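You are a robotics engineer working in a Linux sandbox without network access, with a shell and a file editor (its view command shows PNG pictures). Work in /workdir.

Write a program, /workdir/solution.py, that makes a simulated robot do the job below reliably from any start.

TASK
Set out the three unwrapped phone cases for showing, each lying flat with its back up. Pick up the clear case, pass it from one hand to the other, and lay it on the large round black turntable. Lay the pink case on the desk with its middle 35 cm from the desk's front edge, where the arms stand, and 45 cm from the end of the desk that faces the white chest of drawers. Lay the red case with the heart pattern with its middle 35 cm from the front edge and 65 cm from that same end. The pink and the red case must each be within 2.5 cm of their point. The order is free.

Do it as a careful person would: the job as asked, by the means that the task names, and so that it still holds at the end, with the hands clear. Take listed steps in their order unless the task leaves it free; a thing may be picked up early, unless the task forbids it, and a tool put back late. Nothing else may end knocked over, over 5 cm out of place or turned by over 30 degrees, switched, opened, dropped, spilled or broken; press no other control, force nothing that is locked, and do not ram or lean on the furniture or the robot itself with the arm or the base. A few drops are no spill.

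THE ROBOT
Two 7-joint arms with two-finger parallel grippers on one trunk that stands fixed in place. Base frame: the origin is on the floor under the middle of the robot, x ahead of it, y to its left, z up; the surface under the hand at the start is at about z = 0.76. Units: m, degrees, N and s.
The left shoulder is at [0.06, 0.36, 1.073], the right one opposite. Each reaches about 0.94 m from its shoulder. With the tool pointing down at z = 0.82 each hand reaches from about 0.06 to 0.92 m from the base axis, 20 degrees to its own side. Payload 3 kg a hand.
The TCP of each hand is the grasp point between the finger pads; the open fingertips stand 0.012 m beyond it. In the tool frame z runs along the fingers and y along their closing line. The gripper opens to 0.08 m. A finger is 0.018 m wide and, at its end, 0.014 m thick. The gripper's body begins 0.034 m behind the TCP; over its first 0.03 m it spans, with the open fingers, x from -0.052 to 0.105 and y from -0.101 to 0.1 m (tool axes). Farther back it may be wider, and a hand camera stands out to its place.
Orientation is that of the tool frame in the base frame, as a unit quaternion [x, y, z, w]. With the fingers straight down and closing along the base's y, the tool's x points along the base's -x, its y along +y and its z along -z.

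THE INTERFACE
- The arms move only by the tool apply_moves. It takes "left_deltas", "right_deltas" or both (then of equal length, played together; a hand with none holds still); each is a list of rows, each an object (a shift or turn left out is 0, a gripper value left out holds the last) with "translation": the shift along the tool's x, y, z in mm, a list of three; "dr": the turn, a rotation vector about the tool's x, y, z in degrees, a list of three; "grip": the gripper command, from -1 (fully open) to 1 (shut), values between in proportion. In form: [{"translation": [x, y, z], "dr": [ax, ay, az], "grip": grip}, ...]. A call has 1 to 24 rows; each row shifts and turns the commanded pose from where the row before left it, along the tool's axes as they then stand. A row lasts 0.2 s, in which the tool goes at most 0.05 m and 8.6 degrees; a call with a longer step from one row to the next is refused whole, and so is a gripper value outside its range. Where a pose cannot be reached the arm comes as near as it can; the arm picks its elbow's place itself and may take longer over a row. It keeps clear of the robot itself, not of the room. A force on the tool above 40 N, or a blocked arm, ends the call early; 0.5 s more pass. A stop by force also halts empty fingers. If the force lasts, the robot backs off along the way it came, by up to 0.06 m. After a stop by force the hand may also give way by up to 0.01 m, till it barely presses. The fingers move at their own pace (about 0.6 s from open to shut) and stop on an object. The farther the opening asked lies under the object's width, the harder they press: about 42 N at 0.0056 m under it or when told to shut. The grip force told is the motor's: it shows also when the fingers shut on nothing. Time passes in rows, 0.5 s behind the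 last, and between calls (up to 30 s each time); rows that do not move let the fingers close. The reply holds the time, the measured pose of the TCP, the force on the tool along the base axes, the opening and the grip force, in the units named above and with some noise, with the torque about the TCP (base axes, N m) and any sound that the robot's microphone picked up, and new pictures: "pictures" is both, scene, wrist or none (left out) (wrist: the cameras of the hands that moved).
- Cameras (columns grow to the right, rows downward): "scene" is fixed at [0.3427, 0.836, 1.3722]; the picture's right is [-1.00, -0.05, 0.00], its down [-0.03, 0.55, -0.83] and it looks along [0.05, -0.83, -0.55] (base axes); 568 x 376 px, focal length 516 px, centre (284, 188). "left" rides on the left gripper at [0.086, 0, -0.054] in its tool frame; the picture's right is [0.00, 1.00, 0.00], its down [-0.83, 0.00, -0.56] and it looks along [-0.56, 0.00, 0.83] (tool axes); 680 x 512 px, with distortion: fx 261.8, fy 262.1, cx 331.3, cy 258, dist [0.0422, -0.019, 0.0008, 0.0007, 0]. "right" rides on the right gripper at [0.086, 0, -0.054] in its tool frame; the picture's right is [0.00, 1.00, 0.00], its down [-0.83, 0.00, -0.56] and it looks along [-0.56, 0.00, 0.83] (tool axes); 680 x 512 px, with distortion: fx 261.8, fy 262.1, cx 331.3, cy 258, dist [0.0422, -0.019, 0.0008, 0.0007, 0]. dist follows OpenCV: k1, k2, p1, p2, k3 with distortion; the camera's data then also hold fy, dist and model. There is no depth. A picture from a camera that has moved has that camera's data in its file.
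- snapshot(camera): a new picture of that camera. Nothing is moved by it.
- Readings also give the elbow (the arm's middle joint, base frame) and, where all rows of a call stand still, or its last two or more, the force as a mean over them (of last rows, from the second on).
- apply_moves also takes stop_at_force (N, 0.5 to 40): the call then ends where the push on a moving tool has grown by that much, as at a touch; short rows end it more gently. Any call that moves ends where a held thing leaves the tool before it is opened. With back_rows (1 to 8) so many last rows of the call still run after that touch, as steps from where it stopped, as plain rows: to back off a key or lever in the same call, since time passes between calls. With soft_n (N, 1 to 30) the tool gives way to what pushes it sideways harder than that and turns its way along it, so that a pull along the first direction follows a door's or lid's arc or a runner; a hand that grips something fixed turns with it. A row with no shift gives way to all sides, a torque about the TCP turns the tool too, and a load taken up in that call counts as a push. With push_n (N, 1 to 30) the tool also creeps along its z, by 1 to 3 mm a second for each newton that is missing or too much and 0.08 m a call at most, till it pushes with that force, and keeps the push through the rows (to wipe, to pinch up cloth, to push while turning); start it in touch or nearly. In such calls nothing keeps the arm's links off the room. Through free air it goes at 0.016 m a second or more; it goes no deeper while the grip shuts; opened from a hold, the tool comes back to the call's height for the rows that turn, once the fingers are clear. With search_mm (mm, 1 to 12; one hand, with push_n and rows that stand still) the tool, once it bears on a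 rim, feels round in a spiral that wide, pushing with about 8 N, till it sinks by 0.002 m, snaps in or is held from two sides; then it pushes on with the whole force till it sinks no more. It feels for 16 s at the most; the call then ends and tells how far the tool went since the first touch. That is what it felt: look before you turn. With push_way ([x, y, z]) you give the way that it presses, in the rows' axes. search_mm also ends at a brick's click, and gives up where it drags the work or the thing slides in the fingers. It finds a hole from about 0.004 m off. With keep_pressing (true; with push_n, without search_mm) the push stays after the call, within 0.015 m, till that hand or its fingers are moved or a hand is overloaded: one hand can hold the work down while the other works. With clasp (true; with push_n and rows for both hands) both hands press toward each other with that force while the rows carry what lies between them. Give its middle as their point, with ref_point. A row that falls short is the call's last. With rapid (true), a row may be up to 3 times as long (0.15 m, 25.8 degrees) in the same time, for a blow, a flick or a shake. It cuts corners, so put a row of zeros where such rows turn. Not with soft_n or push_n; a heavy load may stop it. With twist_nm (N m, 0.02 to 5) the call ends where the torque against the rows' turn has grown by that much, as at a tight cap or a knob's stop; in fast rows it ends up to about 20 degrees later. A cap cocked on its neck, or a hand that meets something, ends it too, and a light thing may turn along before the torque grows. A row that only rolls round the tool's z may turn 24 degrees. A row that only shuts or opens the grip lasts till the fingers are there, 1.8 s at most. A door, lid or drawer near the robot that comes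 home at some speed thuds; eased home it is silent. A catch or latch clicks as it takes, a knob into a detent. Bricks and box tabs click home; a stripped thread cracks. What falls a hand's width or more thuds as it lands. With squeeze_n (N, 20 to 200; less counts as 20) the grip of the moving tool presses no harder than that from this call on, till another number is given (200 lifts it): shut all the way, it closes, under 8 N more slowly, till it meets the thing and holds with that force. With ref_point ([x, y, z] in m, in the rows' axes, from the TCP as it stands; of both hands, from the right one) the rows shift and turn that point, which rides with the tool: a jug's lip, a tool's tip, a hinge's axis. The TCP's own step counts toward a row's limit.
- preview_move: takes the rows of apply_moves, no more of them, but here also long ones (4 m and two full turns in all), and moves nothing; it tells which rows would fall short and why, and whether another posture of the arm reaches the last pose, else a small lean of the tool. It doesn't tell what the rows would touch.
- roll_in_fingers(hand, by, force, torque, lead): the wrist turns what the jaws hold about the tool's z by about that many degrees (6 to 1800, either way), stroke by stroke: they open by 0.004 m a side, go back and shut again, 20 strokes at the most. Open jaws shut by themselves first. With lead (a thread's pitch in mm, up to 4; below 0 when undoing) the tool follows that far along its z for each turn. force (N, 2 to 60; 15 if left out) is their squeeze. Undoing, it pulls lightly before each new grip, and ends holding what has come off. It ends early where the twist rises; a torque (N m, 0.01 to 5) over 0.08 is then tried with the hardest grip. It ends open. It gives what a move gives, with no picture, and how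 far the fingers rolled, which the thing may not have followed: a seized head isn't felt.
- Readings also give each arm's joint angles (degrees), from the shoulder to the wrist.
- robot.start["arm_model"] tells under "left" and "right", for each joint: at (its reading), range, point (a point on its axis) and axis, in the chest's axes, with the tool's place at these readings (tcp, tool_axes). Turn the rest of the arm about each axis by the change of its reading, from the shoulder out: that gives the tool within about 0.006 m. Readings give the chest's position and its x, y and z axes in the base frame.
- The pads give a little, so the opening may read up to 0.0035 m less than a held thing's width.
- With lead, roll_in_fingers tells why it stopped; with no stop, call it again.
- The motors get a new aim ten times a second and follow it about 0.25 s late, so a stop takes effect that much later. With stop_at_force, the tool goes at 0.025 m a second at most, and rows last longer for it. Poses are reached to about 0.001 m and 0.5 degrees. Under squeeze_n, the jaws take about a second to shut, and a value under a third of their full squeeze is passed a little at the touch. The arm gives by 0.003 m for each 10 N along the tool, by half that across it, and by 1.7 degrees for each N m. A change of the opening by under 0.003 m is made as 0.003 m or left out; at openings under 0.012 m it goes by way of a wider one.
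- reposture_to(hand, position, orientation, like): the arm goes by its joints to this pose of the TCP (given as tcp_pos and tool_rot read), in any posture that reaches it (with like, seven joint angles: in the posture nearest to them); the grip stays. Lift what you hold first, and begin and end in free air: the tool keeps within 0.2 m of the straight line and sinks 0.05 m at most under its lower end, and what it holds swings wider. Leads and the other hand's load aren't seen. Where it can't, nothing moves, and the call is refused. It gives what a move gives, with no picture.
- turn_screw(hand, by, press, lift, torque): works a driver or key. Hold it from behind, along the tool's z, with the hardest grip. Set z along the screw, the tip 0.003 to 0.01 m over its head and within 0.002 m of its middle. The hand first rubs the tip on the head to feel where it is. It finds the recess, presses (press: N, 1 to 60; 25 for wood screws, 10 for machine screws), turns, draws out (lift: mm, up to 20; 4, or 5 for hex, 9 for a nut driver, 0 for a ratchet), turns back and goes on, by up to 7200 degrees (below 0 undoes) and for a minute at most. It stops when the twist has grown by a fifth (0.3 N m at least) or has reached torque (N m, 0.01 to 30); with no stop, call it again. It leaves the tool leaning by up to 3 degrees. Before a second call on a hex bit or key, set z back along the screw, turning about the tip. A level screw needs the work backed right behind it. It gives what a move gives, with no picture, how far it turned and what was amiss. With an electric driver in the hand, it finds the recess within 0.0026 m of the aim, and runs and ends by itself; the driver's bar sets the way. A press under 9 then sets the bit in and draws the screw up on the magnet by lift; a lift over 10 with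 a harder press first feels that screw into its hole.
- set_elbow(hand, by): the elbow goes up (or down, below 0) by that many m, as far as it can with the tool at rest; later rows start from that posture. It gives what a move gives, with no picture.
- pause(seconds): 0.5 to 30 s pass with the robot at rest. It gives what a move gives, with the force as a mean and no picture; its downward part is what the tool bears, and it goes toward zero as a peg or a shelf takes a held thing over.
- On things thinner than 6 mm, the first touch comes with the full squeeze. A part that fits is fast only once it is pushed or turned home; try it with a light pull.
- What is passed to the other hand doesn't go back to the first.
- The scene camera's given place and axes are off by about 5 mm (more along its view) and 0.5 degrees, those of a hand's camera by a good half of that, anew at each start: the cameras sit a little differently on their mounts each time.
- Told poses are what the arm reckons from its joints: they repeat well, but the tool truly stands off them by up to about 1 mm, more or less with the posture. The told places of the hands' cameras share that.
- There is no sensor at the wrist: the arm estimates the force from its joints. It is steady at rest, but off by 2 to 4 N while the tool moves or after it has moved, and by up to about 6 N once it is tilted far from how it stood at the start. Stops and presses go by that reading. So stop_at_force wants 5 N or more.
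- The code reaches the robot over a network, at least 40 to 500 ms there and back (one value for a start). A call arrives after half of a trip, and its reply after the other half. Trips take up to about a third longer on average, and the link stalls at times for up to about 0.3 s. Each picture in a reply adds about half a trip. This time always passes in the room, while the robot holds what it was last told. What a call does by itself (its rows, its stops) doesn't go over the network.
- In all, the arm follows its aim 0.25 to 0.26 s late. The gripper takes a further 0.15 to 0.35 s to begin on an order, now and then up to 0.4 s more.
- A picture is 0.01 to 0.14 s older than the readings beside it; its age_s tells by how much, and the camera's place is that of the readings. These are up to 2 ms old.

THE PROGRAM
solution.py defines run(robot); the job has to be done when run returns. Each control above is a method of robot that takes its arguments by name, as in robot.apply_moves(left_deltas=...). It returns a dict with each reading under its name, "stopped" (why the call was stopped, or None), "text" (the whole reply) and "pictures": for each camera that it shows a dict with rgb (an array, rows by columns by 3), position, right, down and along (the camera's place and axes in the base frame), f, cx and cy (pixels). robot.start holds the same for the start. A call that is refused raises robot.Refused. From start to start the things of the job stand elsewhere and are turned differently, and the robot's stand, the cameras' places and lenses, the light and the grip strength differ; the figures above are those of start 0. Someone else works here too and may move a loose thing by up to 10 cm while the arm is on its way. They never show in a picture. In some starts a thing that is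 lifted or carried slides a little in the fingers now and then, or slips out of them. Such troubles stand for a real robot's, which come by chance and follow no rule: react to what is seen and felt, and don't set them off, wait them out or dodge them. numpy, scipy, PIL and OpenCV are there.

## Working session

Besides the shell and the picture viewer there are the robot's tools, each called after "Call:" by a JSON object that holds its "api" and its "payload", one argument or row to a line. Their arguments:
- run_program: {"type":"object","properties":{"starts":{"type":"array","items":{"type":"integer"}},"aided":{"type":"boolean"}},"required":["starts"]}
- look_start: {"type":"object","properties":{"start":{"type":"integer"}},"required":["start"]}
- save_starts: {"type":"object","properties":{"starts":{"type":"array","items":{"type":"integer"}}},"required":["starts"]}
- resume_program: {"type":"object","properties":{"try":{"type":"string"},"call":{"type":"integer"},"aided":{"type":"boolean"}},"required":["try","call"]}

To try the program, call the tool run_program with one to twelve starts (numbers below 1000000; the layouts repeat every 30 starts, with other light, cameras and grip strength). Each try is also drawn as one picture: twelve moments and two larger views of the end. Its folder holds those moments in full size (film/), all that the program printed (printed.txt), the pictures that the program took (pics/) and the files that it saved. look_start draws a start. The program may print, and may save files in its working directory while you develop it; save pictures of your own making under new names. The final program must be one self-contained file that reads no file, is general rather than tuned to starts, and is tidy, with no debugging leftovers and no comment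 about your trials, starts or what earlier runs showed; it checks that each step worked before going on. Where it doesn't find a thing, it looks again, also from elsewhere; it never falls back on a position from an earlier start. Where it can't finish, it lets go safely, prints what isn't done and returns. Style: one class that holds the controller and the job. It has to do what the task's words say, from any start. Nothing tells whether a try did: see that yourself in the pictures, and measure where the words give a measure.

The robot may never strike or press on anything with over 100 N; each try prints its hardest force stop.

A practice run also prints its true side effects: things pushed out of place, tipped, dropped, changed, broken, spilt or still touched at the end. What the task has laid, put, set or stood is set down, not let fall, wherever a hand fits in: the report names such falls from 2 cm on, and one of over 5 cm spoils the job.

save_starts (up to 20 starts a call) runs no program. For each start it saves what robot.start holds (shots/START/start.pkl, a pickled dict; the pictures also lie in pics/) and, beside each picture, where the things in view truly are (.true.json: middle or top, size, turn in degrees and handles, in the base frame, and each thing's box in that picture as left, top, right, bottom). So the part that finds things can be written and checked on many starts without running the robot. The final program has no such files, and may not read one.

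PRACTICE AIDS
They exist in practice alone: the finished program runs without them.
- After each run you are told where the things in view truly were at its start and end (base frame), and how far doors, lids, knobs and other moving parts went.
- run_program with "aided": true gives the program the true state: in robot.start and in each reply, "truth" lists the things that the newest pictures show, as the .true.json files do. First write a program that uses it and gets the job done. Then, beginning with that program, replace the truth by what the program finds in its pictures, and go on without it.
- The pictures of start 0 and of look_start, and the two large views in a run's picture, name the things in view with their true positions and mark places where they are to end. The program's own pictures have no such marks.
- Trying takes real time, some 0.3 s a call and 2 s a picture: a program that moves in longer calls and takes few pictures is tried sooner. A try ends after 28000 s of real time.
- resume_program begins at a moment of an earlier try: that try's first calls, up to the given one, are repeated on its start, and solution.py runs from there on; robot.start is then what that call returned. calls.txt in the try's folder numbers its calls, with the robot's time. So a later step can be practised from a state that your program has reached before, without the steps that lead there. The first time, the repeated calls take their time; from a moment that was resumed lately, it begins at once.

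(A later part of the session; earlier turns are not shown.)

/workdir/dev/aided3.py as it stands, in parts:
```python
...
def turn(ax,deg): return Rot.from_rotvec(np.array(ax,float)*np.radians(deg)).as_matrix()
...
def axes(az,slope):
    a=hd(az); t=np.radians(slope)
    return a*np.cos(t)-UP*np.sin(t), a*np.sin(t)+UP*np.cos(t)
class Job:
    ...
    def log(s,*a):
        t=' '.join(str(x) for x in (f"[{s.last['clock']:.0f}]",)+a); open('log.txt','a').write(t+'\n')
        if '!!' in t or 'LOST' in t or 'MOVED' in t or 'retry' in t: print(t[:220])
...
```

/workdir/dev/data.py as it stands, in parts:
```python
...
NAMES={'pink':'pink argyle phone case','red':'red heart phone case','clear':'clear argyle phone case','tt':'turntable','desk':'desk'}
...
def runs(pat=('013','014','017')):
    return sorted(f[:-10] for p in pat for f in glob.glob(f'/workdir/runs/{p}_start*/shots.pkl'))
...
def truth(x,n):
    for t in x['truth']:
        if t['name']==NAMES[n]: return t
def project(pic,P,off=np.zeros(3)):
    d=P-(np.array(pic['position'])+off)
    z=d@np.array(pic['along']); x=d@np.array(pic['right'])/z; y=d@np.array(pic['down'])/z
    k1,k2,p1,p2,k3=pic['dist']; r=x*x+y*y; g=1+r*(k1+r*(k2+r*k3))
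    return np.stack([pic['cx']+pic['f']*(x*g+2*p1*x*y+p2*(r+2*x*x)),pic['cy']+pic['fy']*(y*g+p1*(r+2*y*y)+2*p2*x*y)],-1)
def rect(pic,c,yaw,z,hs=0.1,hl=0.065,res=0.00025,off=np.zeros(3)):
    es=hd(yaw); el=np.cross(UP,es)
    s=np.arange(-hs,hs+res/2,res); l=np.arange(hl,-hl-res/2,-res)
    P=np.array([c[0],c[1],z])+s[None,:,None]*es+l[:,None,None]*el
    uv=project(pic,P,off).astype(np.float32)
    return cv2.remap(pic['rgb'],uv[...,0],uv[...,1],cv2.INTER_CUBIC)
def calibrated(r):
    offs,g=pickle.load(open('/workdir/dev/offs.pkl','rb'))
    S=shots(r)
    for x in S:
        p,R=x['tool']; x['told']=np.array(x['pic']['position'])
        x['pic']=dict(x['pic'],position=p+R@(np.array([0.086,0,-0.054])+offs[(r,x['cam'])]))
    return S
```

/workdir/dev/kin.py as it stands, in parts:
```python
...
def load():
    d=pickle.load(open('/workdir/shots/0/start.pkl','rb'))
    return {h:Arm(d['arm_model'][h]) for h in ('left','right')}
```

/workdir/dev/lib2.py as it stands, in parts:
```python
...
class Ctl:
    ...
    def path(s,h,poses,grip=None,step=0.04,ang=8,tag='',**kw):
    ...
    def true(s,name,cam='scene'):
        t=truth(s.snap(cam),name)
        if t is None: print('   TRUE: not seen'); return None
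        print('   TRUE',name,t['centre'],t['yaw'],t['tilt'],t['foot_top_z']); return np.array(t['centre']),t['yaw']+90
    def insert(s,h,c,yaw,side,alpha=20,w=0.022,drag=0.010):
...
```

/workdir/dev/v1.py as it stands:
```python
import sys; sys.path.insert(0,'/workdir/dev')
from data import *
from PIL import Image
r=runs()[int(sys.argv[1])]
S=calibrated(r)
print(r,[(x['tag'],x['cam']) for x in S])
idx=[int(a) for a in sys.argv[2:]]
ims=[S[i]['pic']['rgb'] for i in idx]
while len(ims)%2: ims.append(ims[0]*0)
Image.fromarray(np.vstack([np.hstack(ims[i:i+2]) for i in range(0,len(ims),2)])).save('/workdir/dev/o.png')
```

View /workdir/dev/o.png

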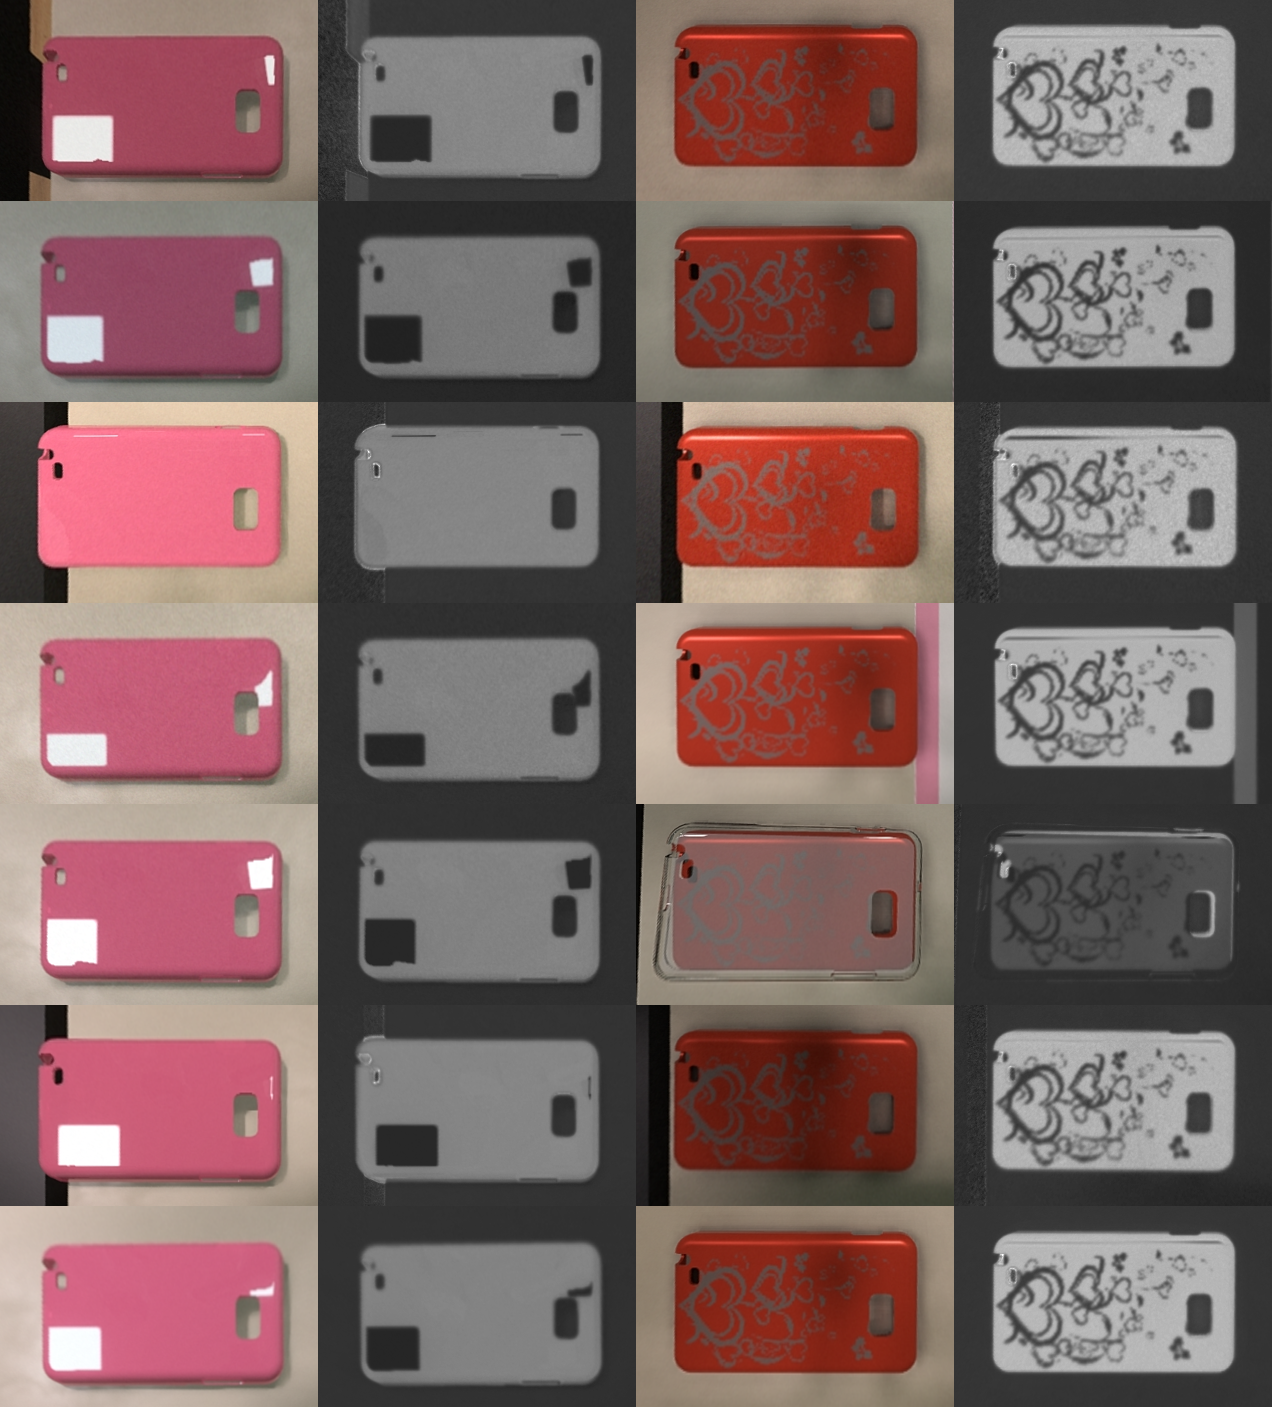

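```bash
cd /workdir; cat > dev/v4.py <<'E'
import sys; sys.path.insert(0,'/workdir/dev')
from data import *
from collections import defaultdict
D=defaultdict(list)
for r in runs():
    S=calibrated(r)
    for x in S:
        tag=x['tag'].split()[0]
        if tag not in('survey','hover','near','laid'): continue
        for n in ('pink','red','clear','phone'):
            if tag!='survey' and not x['tag'].endswith(n): continue
            t=truth(x,n) if n!='phone' else next((t for t in x['truth'] if 'case' not in t['name'] and 'phone' in t['name']),None)
            if t is None or t['tilt']>5: continue
            z=t['centre'][2]+0.006
            im=rect(x['pic'],t['centre'],t['yaw']+90,z,hs=0.09,hl=0.06,res=0.002).astype(np.float32)
            if (im.sum(2)==0).mean()>0.3: continue
            L=np.log(im+12); uv=np.dstack([L[...,0]-L[...,1],L[...,2]-L[...,1],L.mean(2)])
            ins=np.median(uv[15:-15,13:-13].reshape(-1,3),0)
            m=np.ones(uv.shape[:2],bool); m[4:-4,4:-4]=0; m&=im.sum(2)>0
            out=np.median(uv[m],0)
            D[n,tag+(' tt' if z>0.79 else '')].append(np.r_[ins-out,out])
np.set_printoptions(suppress=True,linewidth=200)
for k in sorted(D):
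    A=np.array(D[k]); print(k,len(A),'min',A.min(0).round(3)[:3],'med',np.median(A,0).round(3),'max',A.max(0).round(3)[:3])
print({t['name'] for t in S[0]['truth']+S[1]['truth']})
E
python3 dev/v4.py
```

```text
('clear', 'hover') 26 min [-0.033  0.023 -0.11 ] med [-0.017  0.03  -0.077  0.072 -0.101  5.113] max [-0.012  0.052  0.082]
('clear', 'laid tt') 19 min [-0.054  0.058 -0.122] med [-0.05   0.079 -0.064  0.052 -0.083  4.673] max [-0.04   0.089  0.004]
('clear', 'near') 25 min [-0.051  0.015 -0.247] med [-0.023  0.049 -0.06   0.052 -0.107  4.873] max [0.01  0.067 0.108]
('clear', 'survey') 48 min [-0.021 -0.004 -0.128] med [-0.017  0.028 -0.083  0.063 -0.089  5.165] max [0.027 0.04  0.101]
('clear', 'survey tt') 14 min [-0.031 -0.01  -0.298] med [-0.013  0.004  0.071  0.023  0.     4.816] max [0.    0.022 0.4  ]
('phone', 'survey') 16 min [-0.24   0.223 -0.65 ] med [-0.208  0.26  -0.58   0.053 -0.066  5.267] max [-0.163  0.275 -0.505]
('pink', 'hover') 27 min [ 0.615  0.302 -0.314] med [ 0.629  0.315 -0.272  0.063 -0.086  5.185] max [ 0.645  0.339 -0.067]
('pink', 'laid') 22 min [ 0.617  0.303 -0.343] med [ 0.632  0.312 -0.306  0.061 -0.09   5.216] max [ 0.646  0.337 -0.226]
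('pink', 'near') 26 min [-0.015  0.024 -0.379] med [ 0.638  0.322 -0.01   0.052 -0.099  4.888] max [0.653 0.37  0.213]
('pink', 'survey') 88 min [-0.029  0.124 -0.751] med [ 0.636  0.331 -0.155  0.061 -0.105  5.005] max [ 0.659  0.352 -0.001]
('red', 'hover') 29 min [ 0.218 -0.183 -0.865] med [ 0.893 -0.151 -0.765  0.073 -0.119  4.965] max [ 0.918  0.083 -0.216]
('red', 'laid') 21 min [ 0.694 -0.243 -0.876] med [ 0.932 -0.222 -0.851  0.041 -0.037  5.195] max [ 0.954 -0.139 -0.428]
('red', 'near') 27 min [ 0.066 -0.216 -1.129] med [ 0.623 -0.094 -0.897  0.05  -0.122  4.771] max [ 0.9    0.099 -0.162]
('red', 'survey') 88 min [ 0.602 -0.221 -0.924] med [ 0.796 -0.122 -0.67   0.043 -0.06   5.137] max [ 0.828 -0.07  -0.193]
{'microfibre cloth', 'printer 9 key', 'spray pump', 'printer 4 key', 'turntable power key', 'printer 1 key', 'right side of the desk', 'screen cleaner spray', 'printer 7 key', 'printer 5 key', 'pink argyle phone case', 'desk', 'clear argyle phone case', 'printer 6 key', 'red heart phone case', 'printer 8 key', 'turntable'}
```

```bash
cd /workdir; cat > dev/vis.py <<'E'
import cv2
import numpy as np
from scipy.optimize import minimize

UP = np.array([0.0, 0.0, 1.0])
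DESK = 0.760
HALF = np.array([0.0745, 0.043]); THICK=0.012
HOLE = np.array([0.052, -0.0055]); HOLE_HALF=np.array([0.00725,0.0125])
# colour step from the desk to the case's back in log(R/G), log(B/G)
TINT = {'clear': (-0.018, 0.032), 'pink': (0.63, 0.32), 'red': (0.85, -0.13)}
WALL = {'clear': [(0.005, 0.0115)], 'pink': [(0.0, 0.0), (0.0, 0.007), (0.0015, 0.0102), (0.005, 0.012)]}
WALL['red']=WALL['pink']
def heading(deg): 
    a=np.radians(deg); return np.stack([np.cos(a), np.sin(a), np.zeros_like(a)],-1)
def wrap(a): return (a+180)%360-180

class Vis:
    @staticmethod
    def make_view(pic):
        log=np.log(pic['rgb'].astype(np.float32)+12)
        chroma=cv2.GaussianBlur(log[...,[0,2]]-log[...,[1]],(0,0),1.0)
        return dict(pic,chroma=chroma,light=log.mean(2),position=np.array(pic['position']),axes=np.array([pic['right'],pic['down'],pic['along']]).T)
    @staticmethod
    def pixels(view, points):
        x,y,z=np.moveaxis((points-view['position'])@view['axes'],-1,0)
        z=np.maximum(z,1e-4); x,y=x/z,y/z
        k1,k2,p1,p2,k3=view['dist']
        r=np.minimum(x*x+y*y,3.0); g=1+r*(k1+r*(k2+r*k3))
        return (view['cx']+view['f']*(x*g+2*p1*x*y+p2*(r+2*x*x)),
                view['cy']+view['fy']*(y*g+p1*(r+2*y*y)+2*p2*x*y))
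    def sample(self, view, image, points):
        u,v=(a.astype(np.float32).reshape(-1,a.shape[-1]) for a in self.pixels(view,points))
        out=cv2.remap(image,u,v,cv2.INTER_LINEAR,borderValue=(np.nan,)*4)
        return out.reshape(points.shape[:-1]+image.shape[2:])
    @staticmethod
    def box_edges(half, corner, count):
        t=np.linspace(-1,1,count)[:,None]
        normals=np.array([[1,0],[0,1],[-1,0],[0,-1.0]])
        points=[n*half+t*np.abs(n[::-1])*(half-corner) for n in normals]
        return np.concatenate(points),np.repeat(normals,count,axis=0)
    @staticmethod
    def tint_image(view,name):
        tint=np.array(TINT[name],np.float32)
        way=np.array([-1,1],np.float32) if name=='clear' else np.array([1,0],np.float32)
        return view['chroma']@(way/(way@tint))
    def edge_model(self,view,name,centre,axes):
        """points and normals (case frame), as seen from the view"""
        eye=(view['position']-centre)@axes
        out=[]
        for (points,normals),wall in ((self.box_edges(HALF,0.012,12),WALL[name]),):
            pass
        rim,rim_n=self.box_edges(HALF,0.012,12)
        hole,hole_n=self.box_edges(HOLE_HALF,0.004,5)
        parts=[]
        for points,normals,wall in ((rim,rim_n,WALL[name]),(hole+HOLE,-hole_n,[(0,THICK),(0,THICK-0.001)])):
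            inset,height=np.array(wall).T
            slant=((points-eye[:2])*normals).sum(1,keepdims=True)/(eye[2]-THICK/2)
            k=np.argmax(slant*height-inset,axis=1)
            parts.append((np.c_[points-inset[k,None]*normals,height[k]],np.c_[normals,0*k]))
        return np.concatenate([p for p,n in parts]),np.concatenate([n for p,n in parts])
    def edge_steps(self,view,image,model,centre,axes,moves,gap):
        points,normals=model
        c,s=np.cos(np.radians(moves[:,2:])),np.sin(np.radians(moves[:,2:]))
        sides=[]
        for q in (points-gap*normals,points+gap*normals):
            local=np.stack([moves[:,:1]+c*q[:,0]-s*q[:,1],moves[:,1:2]+s*q[:,0]+c*q[:,1],0*c+q[:,2]],-1)
            sides.append(self.sample(view,image,centre+local@axes.T))
        return sides[0]-sides[1]
    def fit(self,view,name,centre,axes,reach=0.006,swing=4):
        image=self.tint_image(view,name)
        model=self.edge_model(view,name,centre,axes)
        pixel=np.linalg.norm(view['position']-centre)/view['f']
        best=np.zeros(3); span=np.array([reach,reach,swing])
        grid=np.stack(np.meshgrid(*[np.linspace(-1,1,7)]*3),-1).reshape(-1,3)
        while span[0]>0.0003:
            gap=max(span[0]/3,1.5*pixel)
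            moves=best+grid*span
            steps=np.nan_to_num(np.tanh(1.2*self.edge_steps(view,image,model,centre,axes,moves,gap)))
            best=moves[steps.sum(1).argmax()]; span=span/2.5
        gap=max(2.5*pixel,0.002)
        steps=self.edge_steps(view,view['chroma'],model,centre,axes,best[None],gap)[0]
        tint=np.array(TINT[name]); size=steps@tint/(tint@tint); off=np.abs(steps@tint[::-1]*[1,-1][0]*0+steps@(tint[::-1]*[1,-1]))/(tint@tint)
        hit=(size>0.35)&(size<3)&(off<0.25*size+(0.6 if name=='clear' else 0))
        a=np.radians(best[2]); Rz=np.array([[np.cos(a),-np.sin(a),0],[np.sin(a),np.cos(a),0],[0,0,1]])
        return dict(centre=centre+axes[:,:2]@best[:2],axes=axes@Rz,rim=hit[:48].mean(),hole=hit[48:].mean(),sides=hit[:48].reshape(4,-1).mean(1),seen=np.isfinite(size).mean())
    def candidates(self,view,name,count=4,z=DESK):
        cell=0.0025
        xs,ys=np.arange(0.08,0.85,cell),np.arange(-0.65,0.65,cell)
        grid=np.stack(np.broadcast_arrays(xs[:,None],ys,z+0.009),-1)
        top=cv2.GaussianBlur(self.sample(view,self.tint_image(view,name),grid),(0,0),0.8)
        slope=np.nan_to_num(np.stack(np.gradient(top)))
        size=np.hypot(*slope)
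        slope=slope*np.exp(-(size/1.2)**2)/(size+0.1)
        pad=36
        slope=np.pad(slope,((0,0),(pad,pad),(pad,pad))).astype(np.float32)
        points,normals=self.box_edges(HALF-(0.005 if name=='clear' else 0),0.012,8)
        best=np.full(top.shape,-9.0); turn=np.zeros(top.shape)
        for deg in range(0,180,4):
            c,s=np.cos(np.radians(deg)),np.sin(np.radians(deg)); R=np.array([[c,-s],[s,c]],np.float32)
            score=0
            for side in range(4):
                n=R@normals[side*8].astype(np.float32); across=-(n[0]*slope[0]+n[1]*slope[1])
                for i,j in np.rint(points[side*8:side*8+8]@R.T/cell).astype(int)+pad:
                    score=score+across[i:i+len(xs),j:j+len(ys)]
            score/=32
            turn[score>best]=deg; best=np.maximum(best,score)
        found=[]
        for _ in range(count):
            i,j=np.unravel_index(best.argmax(),best.shape)
            found.append((np.array([xs[i],ys[j],z]),turn[i,j],best[i,j]))
            best[max(i-10,0):i+11,max(j-10,0):j+11]=-9
        return found
def flat(deg):
    es=heading(deg); return np.c_[es,np.cross(UP,es),UP]
E
cat > dev/t1.py <<'E'
import sys,time; sys.path.insert(0,'/workdir/dev')
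from data import *
from vis import *
V=Vis()
np.set_printoptions(suppress=True,linewidth=200,precision=2)
from collections import defaultdict
D=defaultdict(list)
rng=np.random.default_rng(0)
for r in runs():
    S=calibrated(r)
    for i,x in enumerate(S):
        tag=x['tag'].split()[0]
        if tag not in('survey','hover','near','laid') or (tag=='survey' and i>1): continue
        v=V.make_view(x['pic'])
        for n in ('pink','red','clear'):
            if tag!='survey' and not x['tag'].endswith(n): continue
            t=truth(x,n)
            if t is None or t['tilt']>5: continue
            c=np.array(t['centre'])-0.006*UP; yaw=t['yaw']+90
            c0=c+np.r_[rng.uniform(-.003,.003,2),0]
            f=V.fit(v,n,c0,flat(yaw+rng.uniform(-2,2)))
            g=V.fit(v,n,c0,flat(yaw+180))
            e=(f['centre']-c)@flat(yaw)*1000; ey=wrap(np.degrees(np.arctan2(f['axes'][1,0],f['axes'][0,0]))-yaw)
            eh=(f['centre']+f['axes'][:,:2]@HOLE-c-flat(yaw)[:,:2]@HOLE)@flat(yaw)*1000
            side=np.sign(((v['position']-c)@flat(yaw))[1])
            D[n,tag].append([eh[0],eh[1]*side,ey,f['rim'],f['hole'],g['hole'],f['hole']-g['hole']])
            if tag in('hover',) and (np.abs(eh).max()>2 or f['rim']<0.6): print(r[-11:],x['tag'],eh,ey,f['sides'],f['hole'])
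for k in sorted(D):
    A=np.array(D[k]); print(k,len(A),'\n  min',A.min(0),'\n  med',np.median(A,0),'\n  max',A.max(0))
E
time python3 dev/t1.py
```

```text
/014_start4 hover red [-0.94 -0.01  0.  ] 0.7368527863971224 [0.   0.67 0.   0.  ] 0.55
017_start13 hover clear [-0.06  2.47  0.  ] 0.14906076178948524 [1.   1.   0.92 0.92] 1.0
017_start22 hover red [ 1.09 -2.12  0.  ] -0.26864455299082124 [1.   1.   1.   0.83] 1.0
('clear', 'hover') 26 
  min [-0.6  -0.1  -0.4   0.77  0.6   0.    0.4 ] 
  med [0.12 0.97 0.14 0.94 1.   0.   1.  ] 
  max [1.74 2.47 0.69 1.   1.   0.3  1.  ]
('clear', 'laid') 20 
  min [-5.6   0.63 -1.3   0.02  0.    0.   -0.15] 
  med [-3.81  4.44  0.56  0.56  0.    0.05 -0.05] 
  max [7.96 5.99 2.58 0.73 0.25 0.15 0.25]
('clear', 'near') 25 
  min [-2.26 -0.6  -1.87  0.23  0.1   0.    0.1 ] 
  med [-0.37  2.49  0.22  0.4   0.5   0.    0.5 ] 
  max [0.73 3.75 1.57 0.62 1.   0.05 1.  ]
('clear', 'survey') 44 
  min [-3.8  -2.64 -1.13  0.71  0.9   0.    0.9 ] 
  med [0.01 0.69 0.17 0.98 1.   0.   1.  ] 
  max [4.07 7.17 2.11 1.   1.   0.05 1.  ]
('pink', 'hover') 27 
  min [-0.64 -0.08 -0.77  0.85  0.75  0.    0.75] 
  med [ 0.33  0.82 -0.17  0.96  1.    0.    1.  ] 
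  max [1.55 1.98 0.56 1.   1.   0.   1.  ]
('pink', 'laid') 22 
  min [-0.95 -0.34 -0.88  0.79  0.6   0.    0.6 ] 
  med [ 0.47  0.85 -0.05  0.86  0.7   0.    0.7 ] 
  max [2.33 2.8  0.53 0.98 1.   0.   1.  ]
('pink', 'near') 27 
  min [-9.56 -0.72 -0.66  0.27  0.25  0.    0.25] 
  med [0.3  0.46 0.01 0.58 0.75 0.   0.75] 
  max [0.84 1.55 0.71 0.98 1.   0.   1.  ]
('pink', 'survey') 44 
  min [-2.78 -3.57 -0.7   0.75  1.    0.    1.  ] 
  med [-0.63 -0.04  0.16  1.    1.    0.    1.  ] 
  max [4.25 6.43 0.87 1.   1.   0.   1.  ]
('red', 'hover') 29 
  min [-1.26 -0.43 -1.14  0.17  0.55  0.    0.55] 
  med [-0.07  0.71  0.26  0.94  1.    0.25  0.7 ] 
  max [1.44 2.12 0.79 0.96 1.   0.45 0.8 ]
('red', 'laid') 22 
  min [-13.57 -15.86  -7.71   0.     0.     0.    -0.15] 
  med [0.11 0.84 0.23 0.9  1.   0.3  0.68] 
  max [1.96 3.78 0.83 0.94 1.   0.45 0.8 ]
('red', 'near') 29 
  min [-0.9  -6.65 -0.67  0.15  0.25  0.    0.25] 
  med [0.02 0.18 0.05 0.52 0.75 0.   0.75] 
  max [1.27 2.53 1.14 0.96 1.   0.2  0.8 ]
('red', 'survey') 44 
  min [-4.47 -3.47 -1.82  0.48  0.75  0.35  0.2 ] 
  med [-0.72  1.04 -0.74  1.    1.    0.5   0.5 ] 
  max [3.25 9.65 0.49 1.   1.   0.55 0.65]
real	0m7.354s
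user	0m7.365s
sys	0m0.116s
```

```bash
cd /workdir; cat > dev/v5.py <<'E'
import sys; sys.path.insert(0,'/workdir/dev')
from data import *
from vis import *
from PIL import Image
V=Vis()
rows=[]
for r in runs()[int(sys.argv[2]):int(sys.argv[3])]:
    S=calibrated(r); row=[]
    for tag in sys.argv[1].split(','):
        x=[x for x in S if x['tag']==tag][-1]
        v=V.make_view(x['pic']); im=x['pic']['rgb'].copy()
        T=V.tint_image(v,'clear'); c=np.clip(100+(T-np.median(T))*50,0,255).astype(np.uint8)
        row+=[im,np.dstack([c]*3)]
    rows.append(np.hstack(row))
I=np.vstack(rows); I=cv2.resize(I,None,fx=1400/I.shape[1],fy=1400/I.shape[1],interpolation=cv2.INTER_AREA)
Image.fromarray(I).save('/workdir/dev/o.png')
E
python3 dev/v5.py "near clear,laid clear" 10 14
```

```text
(no output)
```

View /workdir/dev/o.png

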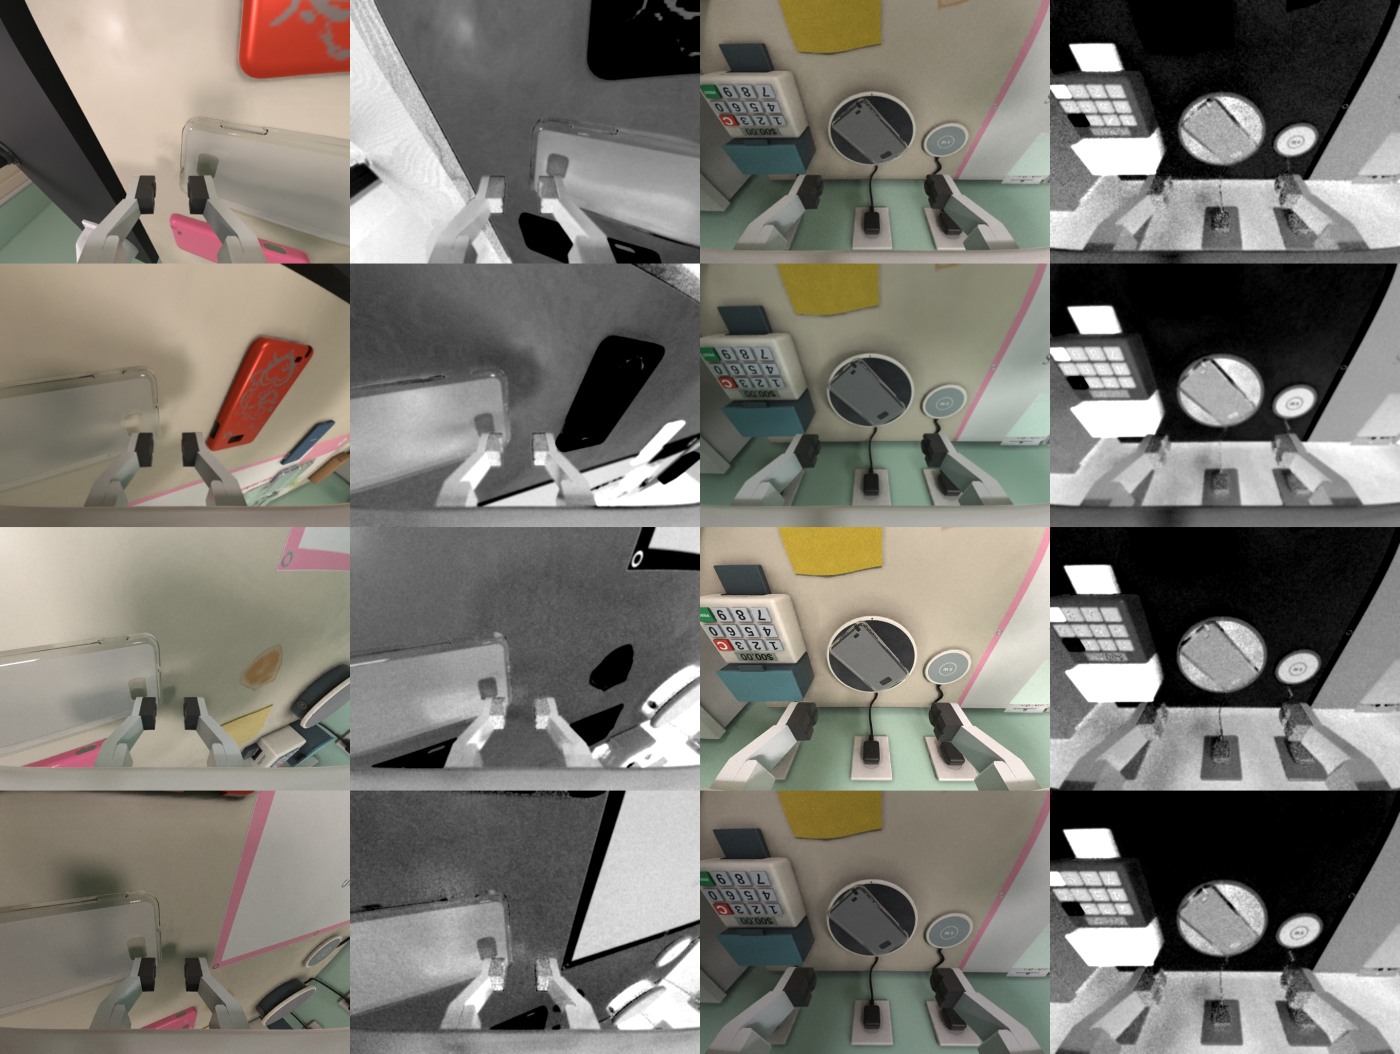

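```bash
cd /workdir; cat > dev/t2.py <<'E'
import sys,time; sys.path.insert(0,'/workdir/dev')
from data import *
from vis import *
V=Vis()
np.set_printoptions(suppress=True,linewidth=200,precision=2)
from collections import defaultdict
D=defaultdict(list)
for r in runs():
    S=calibrated(r)
    for i,x in enumerate(S):
        tag=x['tag'].split()[0]
        if tag not in('survey',): continue
        v=V.make_view(x['pic'])
        for n in ('pink','red','clear'):
            t=truth(x,n)
            good=[];bad=[(0,0,0)]
            for k,(c0,y0,sc) in enumerate(V.candidates(v,n)):
                for flip in (0,180):
                    f=V.fit(v,n,c0,flat(y0+flip))
                    ok=t is not None and np.linalg.norm(f['centre'][:2]-t['centre'][:2])<0.015
                    if ok and abs(wrap(y0+flip-t['yaw']-90))<10: good.append((f['rim'],f['hole'],k,sc))
                    elif not ok: bad.append((f['rim'],f['hole'],sc))
            if i<2:
                if not good: print('miss',r[-11:],i,n,t and t['centre'])
                else: D[n,'good'].append(max(good))
            D[n,'bad',].append(max(bad))
            if max(bad)[0]>0.5: print('bad',r[-11:],i,n,max(bad))
for k in sorted(D):
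    A=np.array(D[k]); print(k,len(A),'\n  min',A.min(0),'\n  med',np.median(A,0),'\n  max',A.max(0))
E
time python3 dev/t2.py
```

```text
bad /013_start1 0 pink (np.float64(0.5208333333333334), np.float64(0.0), np.float64(0.4065605700016022))
bad /013_start1 1 pink (np.float64(0.5208333333333334), np.float64(0.25), np.float64(0.3785105049610138))
bad /013_start1 1 clear (np.float64(0.5625), np.float64(0.25), np.float64(0.5257594585418701))
bad /013_start1 20 clear (np.float64(0.6041666666666666), np.float64(0.0), np.float64(0.4850896894931793))
bad /013_start2 0 clear (np.float64(0.5833333333333334), np.float64(0.05), np.float64(0.40164774656295776))
bad /013_start2 1 pink (np.float64(0.5208333333333334), np.float64(0.25), np.float64(0.3475879728794098))
bad /013_start2 1 clear (np.float64(0.6875), np.float64(0.15), np.float64(0.455645889043808))
bad /013_start2 20 pink (np.float64(0.625), np.float64(0.25), np.float64(0.40836668014526367))
bad /013_start2 20 clear (np.float64(0.6666666666666666), np.float64(0.4), np.float64(0.49493443965911865))
bad 014_start10 0 red (np.float64(0.5208333333333334), np.float64(0.25), np.float64(0.3074752986431122))
bad 014_start10 1 clear (np.float64(0.7291666666666666), np.float64(0.15), np.float64(0.5179153084754944))
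bad 014_start10 20 pink (np.float64(0.6041666666666666), np.float64(0.25), np.float64(0.39637520909309387))
bad 014_start10 20 clear (np.float64(0.5625), np.float64(0.1), np.float64(0.41629311442375183))
bad 014_start11 1 pink (np.float64(0.5208333333333334), np.float64(0.25), np.float64(0.34475576877593994))
bad 014_start11 23 pink (np.float64(0.5416666666666666), np.float64(0.25), np.float64(0.3488510549068451))
bad 014_start11 23 clear (np.float64(0.5625), np.float64(0.45), np.float64(0.4337264895439148))
bad /014_start4 1 pink (np.float64(0.5208333333333334), np.float64(0.25), np.float64(0.346060186624527))
bad /014_start4 1 clear (np.float64(0.6458333333333334), np.float64(0.45), np.float64(0.48633092641830444))
bad /014_start4 23 pink (np.float64(0.625), np.float64(0.25), np.float64(0.4173544645309448))
bad /014_start4 23 clear (np.float64(0.6875), np.float64(0.25), np.float64(0.4951860308647156))
bad /014_start5 1 pink (np.float64(0.5208333333333334), np.float64(0.0), np.float64(0.3573121726512909))
bad /014_start5 1 clear (np.float64(0.6666666666666666), np.float64(0.2), np.float64(0.49468734860420227))
bad /014_start5 29 clear (np.float64(0.6458333333333334), np.float64(0.25), np.float64(0.41815507411956787))
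bad /014_start6 0 pink (np.float64(0.5208333333333334), np.float64(0.25), np.float64(0.33640843629837036))
bad /014_start6 1 pink (np.float64(0.5208333333333334), np.float64(0.25), np.float64(0.34728100895881653))
bad /014_start6 1 clear (np.float64(0.7708333333333334), np.float64(0.0), np.float64(0.5383553504943848))
bad /014_start6 23 pink (np.float64(0.6666666666666666), np.float64(0.25), np.float64(0.4124927818775177))
bad /014_start6 23 clear (np.float64(0.7083333333333334), np.float64(0.0), np.float64(0.5606899261474609))
bad /014_start7 0 pink (np.float64(0.5208333333333334), np.float64(0.25), np.float64(0.3277502655982971))
bad /014_start7 1 pink (np.float64(0.5208333333333334), np.float64(0.25), np.float64(0.3593553602695465))
bad /014_start7 21 clear (np.float64(0.5416666666666666), np.float64(0.0), np.float64(0.39506006240844727))
bad /014_start7 22 pink (np.float64(0.5208333333333334), np.float64(0.25), np.float64(0.36079612374305725))
bad /014_start7 22 clear (np.float64(0.5625), np.float64(0.0), np.float64(0.3919585943222046))
bad /014_start8 0 red (np.float64(0.5208333333333334), np.float64(0.25), np.float64(0.31158116459846497))
bad /014_start8 1 pink (np.float64(0.5208333333333334), np.float64(0.25), np.float64(0.3458501994609833))
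bad /014_start8 1 clear (np.float64(0.6041666666666666), np.float64(0.15), np.float64(0.4816591143608093))
bad /014_start8 19 pink (np.float64(0.5208333333333334), np.float64(0.25), np.float64(0.35580456256866455))
bad /014_start8 20 pink (np.float64(0.5833333333333334), np.float64(0.25), np.float64(0.41634780168533325))
bad /014_start8 20 clear (np.float64(0.625), np.float64(0.0), np.float64(0.48458391427993774))
bad /014_start9 1 pink (np.float64(0.5208333333333334), np.float64(0.25), np.float64(0.3694073557853699))
bad 017_start11 1 pink (np.float64(0.5208333333333334), np.float64(0.25), np.float64(0.34569108486175537))
bad 017_start11 22 clear (np.float64(0.5416666666666666), np.float64(0.0), np.float64(0.4144262969493866))
bad 017_start12 1 pink (np.float64(0.5208333333333334), np.float64(0.25), np.float64(0.34475672245025635))
bad 017_start12 1 clear (np.float64(0.7083333333333334), np.float64(0.0), np.float64(0.5556197762489319))
bad 017_start12 19 pink (np.float64(0.5208333333333334), np.float64(0.25), np.float64(0.33535417914390564))
bad 017_start12 20 clear (np.float64(0.6041666666666666), np.float64(0.1), np.float64(0.39104288816452026))
bad 017_start13 0 pink (np.float64(0.5208333333333334), np.float64(0.25), np.float64(0.323469877243042))
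bad 017_start13 0 clear (np.float64(0.5208333333333334), np.float64(0.0), np.float64(0.512810230255127))
bad 017_start13 1 pink (np.float64(0.5208333333333334), np.float64(0.0), np.float64(0.3253188729286194))
bad 017_start13 1 clear (np.float64(0.6458333333333334), np.float64(0.1), np.float64(0.4545517861843109))
bad 017_start13 22 clear (np.float64(0.5625), np.float64(0.25), np.float64(0.4486953020095825))
bad 017_start14 0 pink (np.float64(0.5208333333333334), np.float64(0.25), np.float64(0.3351947069168091))
bad 017_start14 1 pink (np.float64(0.5208333333333334), np.float64(0.25), np.float64(0.35701945424079895))
bad 017_start14 1 clear (np.float64(0.5625), np.float64(0.45), np.float64(0.4381404519081116))
bad 017_start14 25 clear (np.float64(0.5625), np.float64(0.5), np.float64(0.4752092659473419))
bad 017_start15 0 pink (np.float64(0.5208333333333334), np.float64(0.25), np.float64(0.32931071519851685))
bad 017_start15 1 pink (np.float64(0.5208333333333334), np.float64(0.25), np.float64(0.34280750155448914))
bad 017_start16 0 pink (np.float64(0.5208333333333334), np.float64(0.25), np.float64(0.3460717797279358))
bad 017_start16 1 pink (np.float64(0.5208333333333334), np.float64(0.25), np.float64(0.3746589720249176))
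bad 017_start16 1 clear (np.float64(0.6458333333333334), np.float64(0.0), np.float64(0.482873797416687))
bad 017_start17 1 pink (np.float64(0.5208333333333334), np.float64(0.25), np.float64(0.3426362872123718))
bad 017_start17 1 clear (np.float64(0.7291666666666666), np.float64(0.4), np.float64(0.567046046257019))
bad 017_start17 19 pink (np.float64(0.5833333333333334), np.float64(0.0), np.float64(0.3970576524734497))
bad 017_start17 19 clear (np.float64(0.5625), np.float64(0.0), np.float64(0.4005248546600342))
bad 017_start17 20 clear (np.float64(0.6666666666666666), np.float64(0.45), np.float64(0.5552188158035278))
bad 017_start18 0 pink (np.float64(0.5208333333333334), np.float64(0.25), np.float64(0.33979368209838867))
bad 017_start18 1 clear (np.float64(0.625), np.float64(0.0), np.float64(0.4882509410381317))
bad 017_start18 28 pink (np.float64(0.5416666666666666), np.float64(0.25), np.float64(0.3482520878314972))
bad 017_start18 28 clear (np.float64(0.5833333333333334), np.float64(0.3), np.float64(0.47211018204689026))
bad 017_start19 20 clear (np.float64(0.5625), np.float64(0.1), np.float64(0.46940746903419495))
bad 017_start20 0 red (np.float64(0.5208333333333334), np.float64(0.25), np.float64(0.3336704671382904))
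bad 017_start20 1 pink (np.float64(0.5208333333333334), np.float64(0.25), np.float64(0.3469649851322174))
bad 017_start20 21 pink (np.float64(0.5625), np.float64(0.25), np.float64(0.3750702142715454))
bad 017_start21 1 pink (np.float64(0.5208333333333334), np.float64(0.25), np.float64(0.3543574810028076))
bad 017_start21 1 clear (np.float64(0.6875), np.float64(0.4), np.float64(0.49879974126815796))
bad 017_start21 20 clear (np.float64(0.6666666666666666), np.float64(0.1), np.float64(0.513575553894043))
bad 017_start22 1 pink (np.float64(0.5208333333333334), np.float64(0.25), np.float64(0.349986732006073))
bad 017_start22 1 clear (np.float64(0.6875), np.float64(0.0), np.float64(0.515801727771759))
bad 017_start22 20 pink (np.float64(0.625), np.float64(0.25), np.float64(0.4222085177898407))
bad 017_start22 20 clear (np.float64(0.7708333333333334), np.float64(0.1), np.float64(0.5168671607971191))
('clear', 'bad') 88 
  min [0.06 0.   0.38] 
  med [0.46 0.03 0.42] 
  max [0.77 0.5  0.58]
('clear', 'good') 44 
  min [0.73 0.9  0.   0.45] 
  med [0.98 1.   0.   0.66] 
  max [1.   1.   3.   0.69]
('pink', 'bad') 88 
  min [0.   0.   0.32] 
  med [0.5  0.25 0.36] 
  max [0.67 0.5  0.71]
('pink', 'good') 44 
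  min [0.75 1.   0.   0.63] 
  med [1.   1.   1.   0.67] 
  max [1.   1.   1.   0.69]
('red', 'bad') 88 
  min [0.   0.   0.27] 
  med [0.4  0.17 0.32] 
  max [0.52 0.4  0.47]
('red', 'good') 44 
  min [0.48 0.75 0.   0.51] 
  med [1.   1.   0.   0.69] 
  max [1.  1.  1.  0.7]
real	0m48.947s
user	0m48.828s
sys	0m0.317s
```

```bash
cd /workdir; python3 dev/v1.py 12 5 6 7 8 9 10 >/dev/null; python3 - <<'E'
import json,glob
Y=set()
for f in glob.glob('/workdir/shots/*/pics/*scene.true.json'):
    d=json.load(open(f)); d=d if isinstance(d,list) else d.get('things',d)
    for t in d:
        if t['name'] in('desk',): Y.add((t['yaw'],t['centre'][2],tuple(t.get('size',()))))
        if t['name']=='turntable': Y.add(('tt',t['top'][2]))
print(Y)
E
```

```text
{('tt', 0.799), (-90.0, 0.38, (1.9, 0.761, 0.76))}
```

View /workdir/dev/o.png

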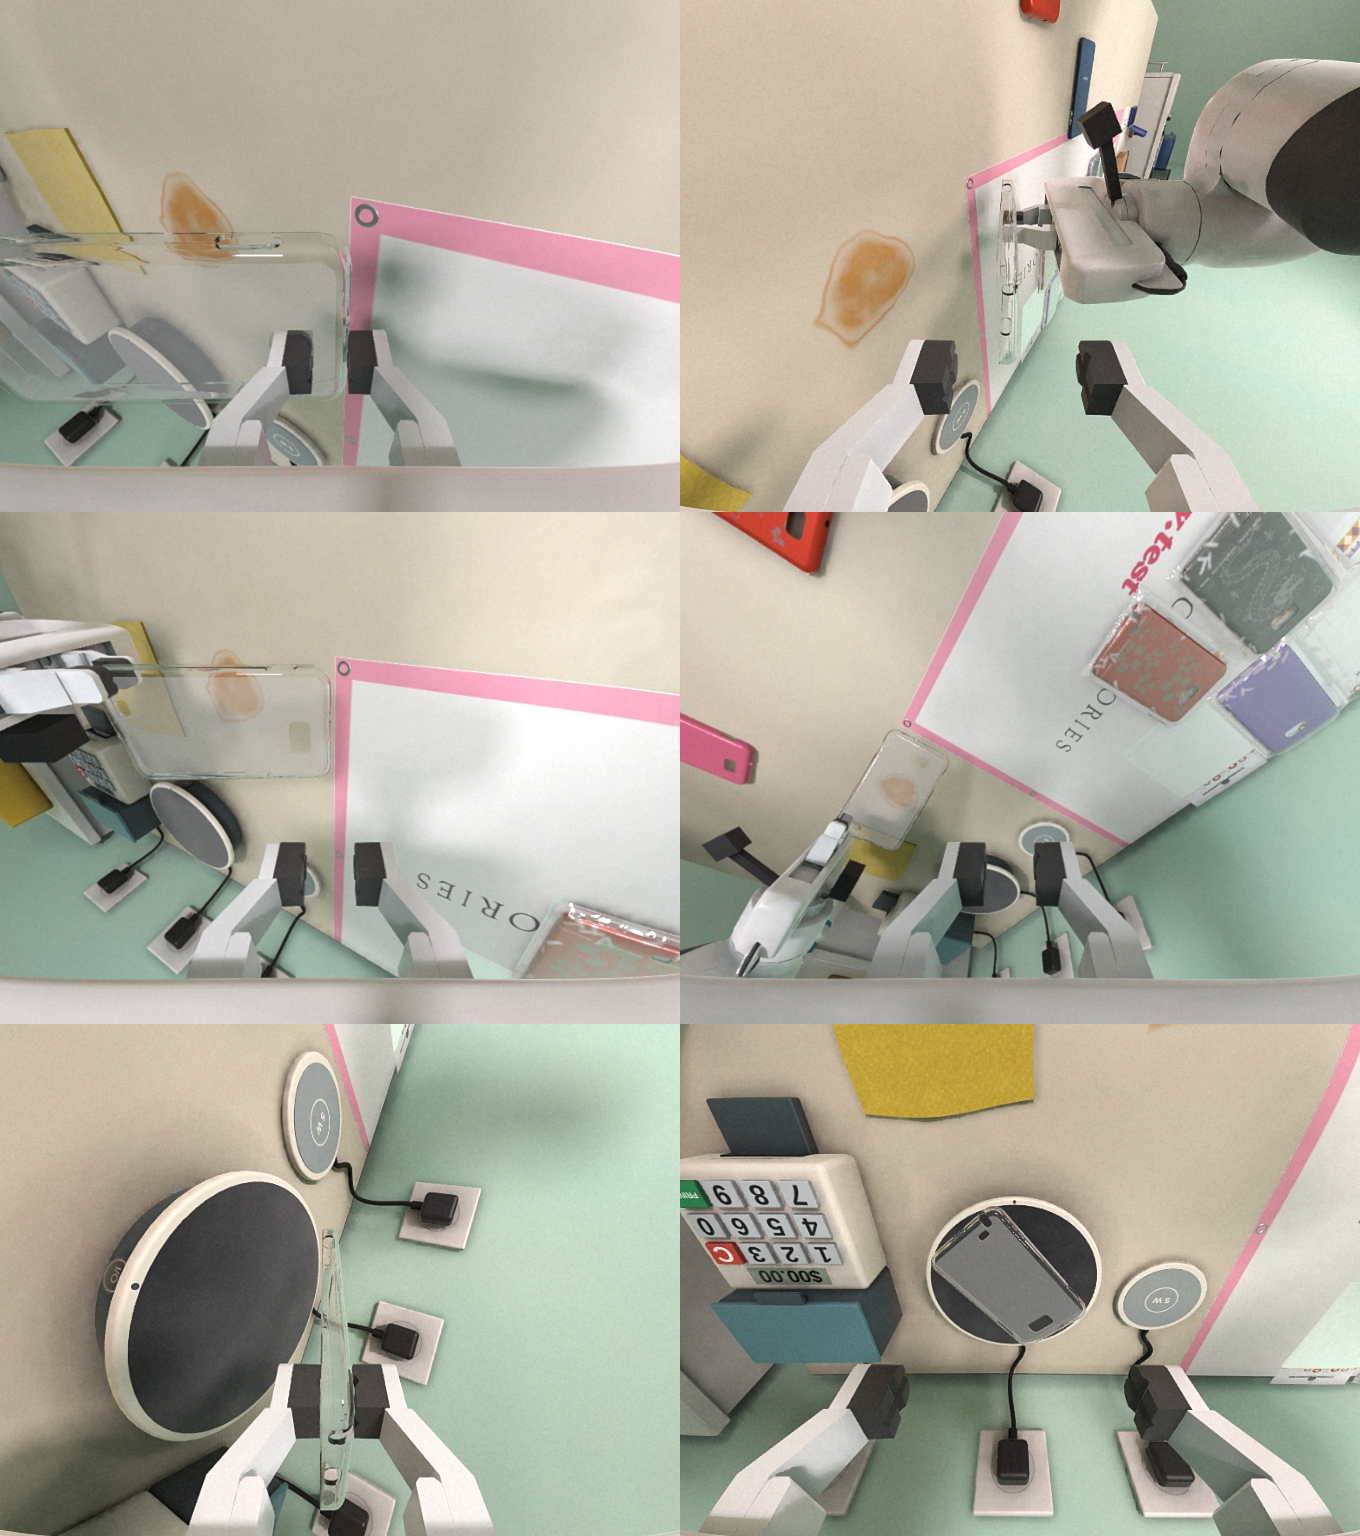

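```bash
cd /workdir; cat > dev/t3.py <<'E'
import sys,json,glob; sys.path.insert(0,'/workdir/dev')
from data import *
from vis import *
V=Vis()
np.set_printoptions(suppress=True,linewidth=220,precision=2)
P=[]
for r in runs()[10:]:
    for x in calibrated(r):
        if x['tag']=='turntable':
            v=V.make_view(x['pic']); c=np.array(truth(x,'tt')['top'])
            rad=np.arange(0.066,0.088,0.001)
            pts=c+rad[:,None,None]*heading(np.r_[70:110:5,250:290:5])
            P.append(V.sample(v,v['light'],pts).mean(1))
print((rad*1000)); print(np.mean(P,0))
D=[]
for s in range(30):
    T={}
    for f in glob.glob(f'/workdir/shots/{s}/pics/*.true.json'):
        d=json.load(open(f)); d=d if isinstance(d,list) else d.get('things',d)
        for t in d: T[t['name']]=t
    dk=T['desk']['centre']; o=np.array([dk[0]-0.3805,dk[1]-0.95])
    g=lambda n:np.array((T[n].get('centre') or T[n]['top'])[:2])-o if n in T else np.array([np.nan]*2)
    D.append(np.r_[g(NAMES['pink']),g(NAMES['clear']),g(NAMES['red']),g('screen cleaner spray'),g('turntable')])
D=np.array(D); print(np.nanmin(D,0)); print(np.nanmax(D,0))
print(np.sort(np.linalg.norm(D[:,:2]+[0.052,0]-np.nanmean(D[:,6:8],0),axis=1))[:5])
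offs,g=pickle.load(open('/workdir/dev/offs.pkl','rb')); print(np.mean(list(offs.values()),0)*1000,g*1000)
E
python3 dev/t3.py
```

```text
[66. 67. 68. 69. 70. 71. 72. 73. 74. 75. 76. 77. 78. 79. 80. 81. 82. 83. 84. 85. 86. 87.]
[4.14 4.15 4.15 4.16 4.16 4.16 4.16 4.17 4.17 4.17 4.17 4.17 4.16 4.16 4.19 4.31 4.55 4.85 5.07 5.16 5.15 5.07]
[0.06 0.23 0.06 0.46 0.05 0.58 0.33 0.06 0.57 0.3 ]
[0.21 0.51 0.21 0.67 0.22 0.79 0.34 0.06 0.57 0.3 ]
[0.24 0.26 0.28 0.29 0.3 ]
[ 0.41  0.18 -0.29] [ 9.    9.6   9.35 -8.1  -5.5   8.25  9.3   8.2 ]
```

```bash
cd /workdir; cat > dev/t4.py <<'E'
import sys,json,glob; sys.path.insert(0,'/workdir/dev')
from data import *
from vis import *
from PIL import Image
V=Vis()
np.set_printoptions(suppress=True,linewidth=220,precision=2)
ims=[]
for r in runs()[12:14]:
    for x in calibrated(r):
        if x['tag'] in('laid clear','over'):
            t=truth(x,'tt'); 
            im=rect(x['pic'],t['top'],0,0.799,hs=0.11,hl=0.11,res=0.0004).copy()
            for R in (0.08,0.09): cv2.circle(im,(275,275),int(R/0.0004),(255,0,0),1)
            ims.append(im)
print(t)
Image.fromarray(np.vstack([np.hstack(ims[:2]),np.hstack(ims[2:4])])).save('dev/o.png')
E
python3 dev/t4.py
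```

```text
{'name': 'turntable', 'top': [0.81, -0.195, 0.799], 'size': [0.14, 0.14], 'yaw': -89.0}
```

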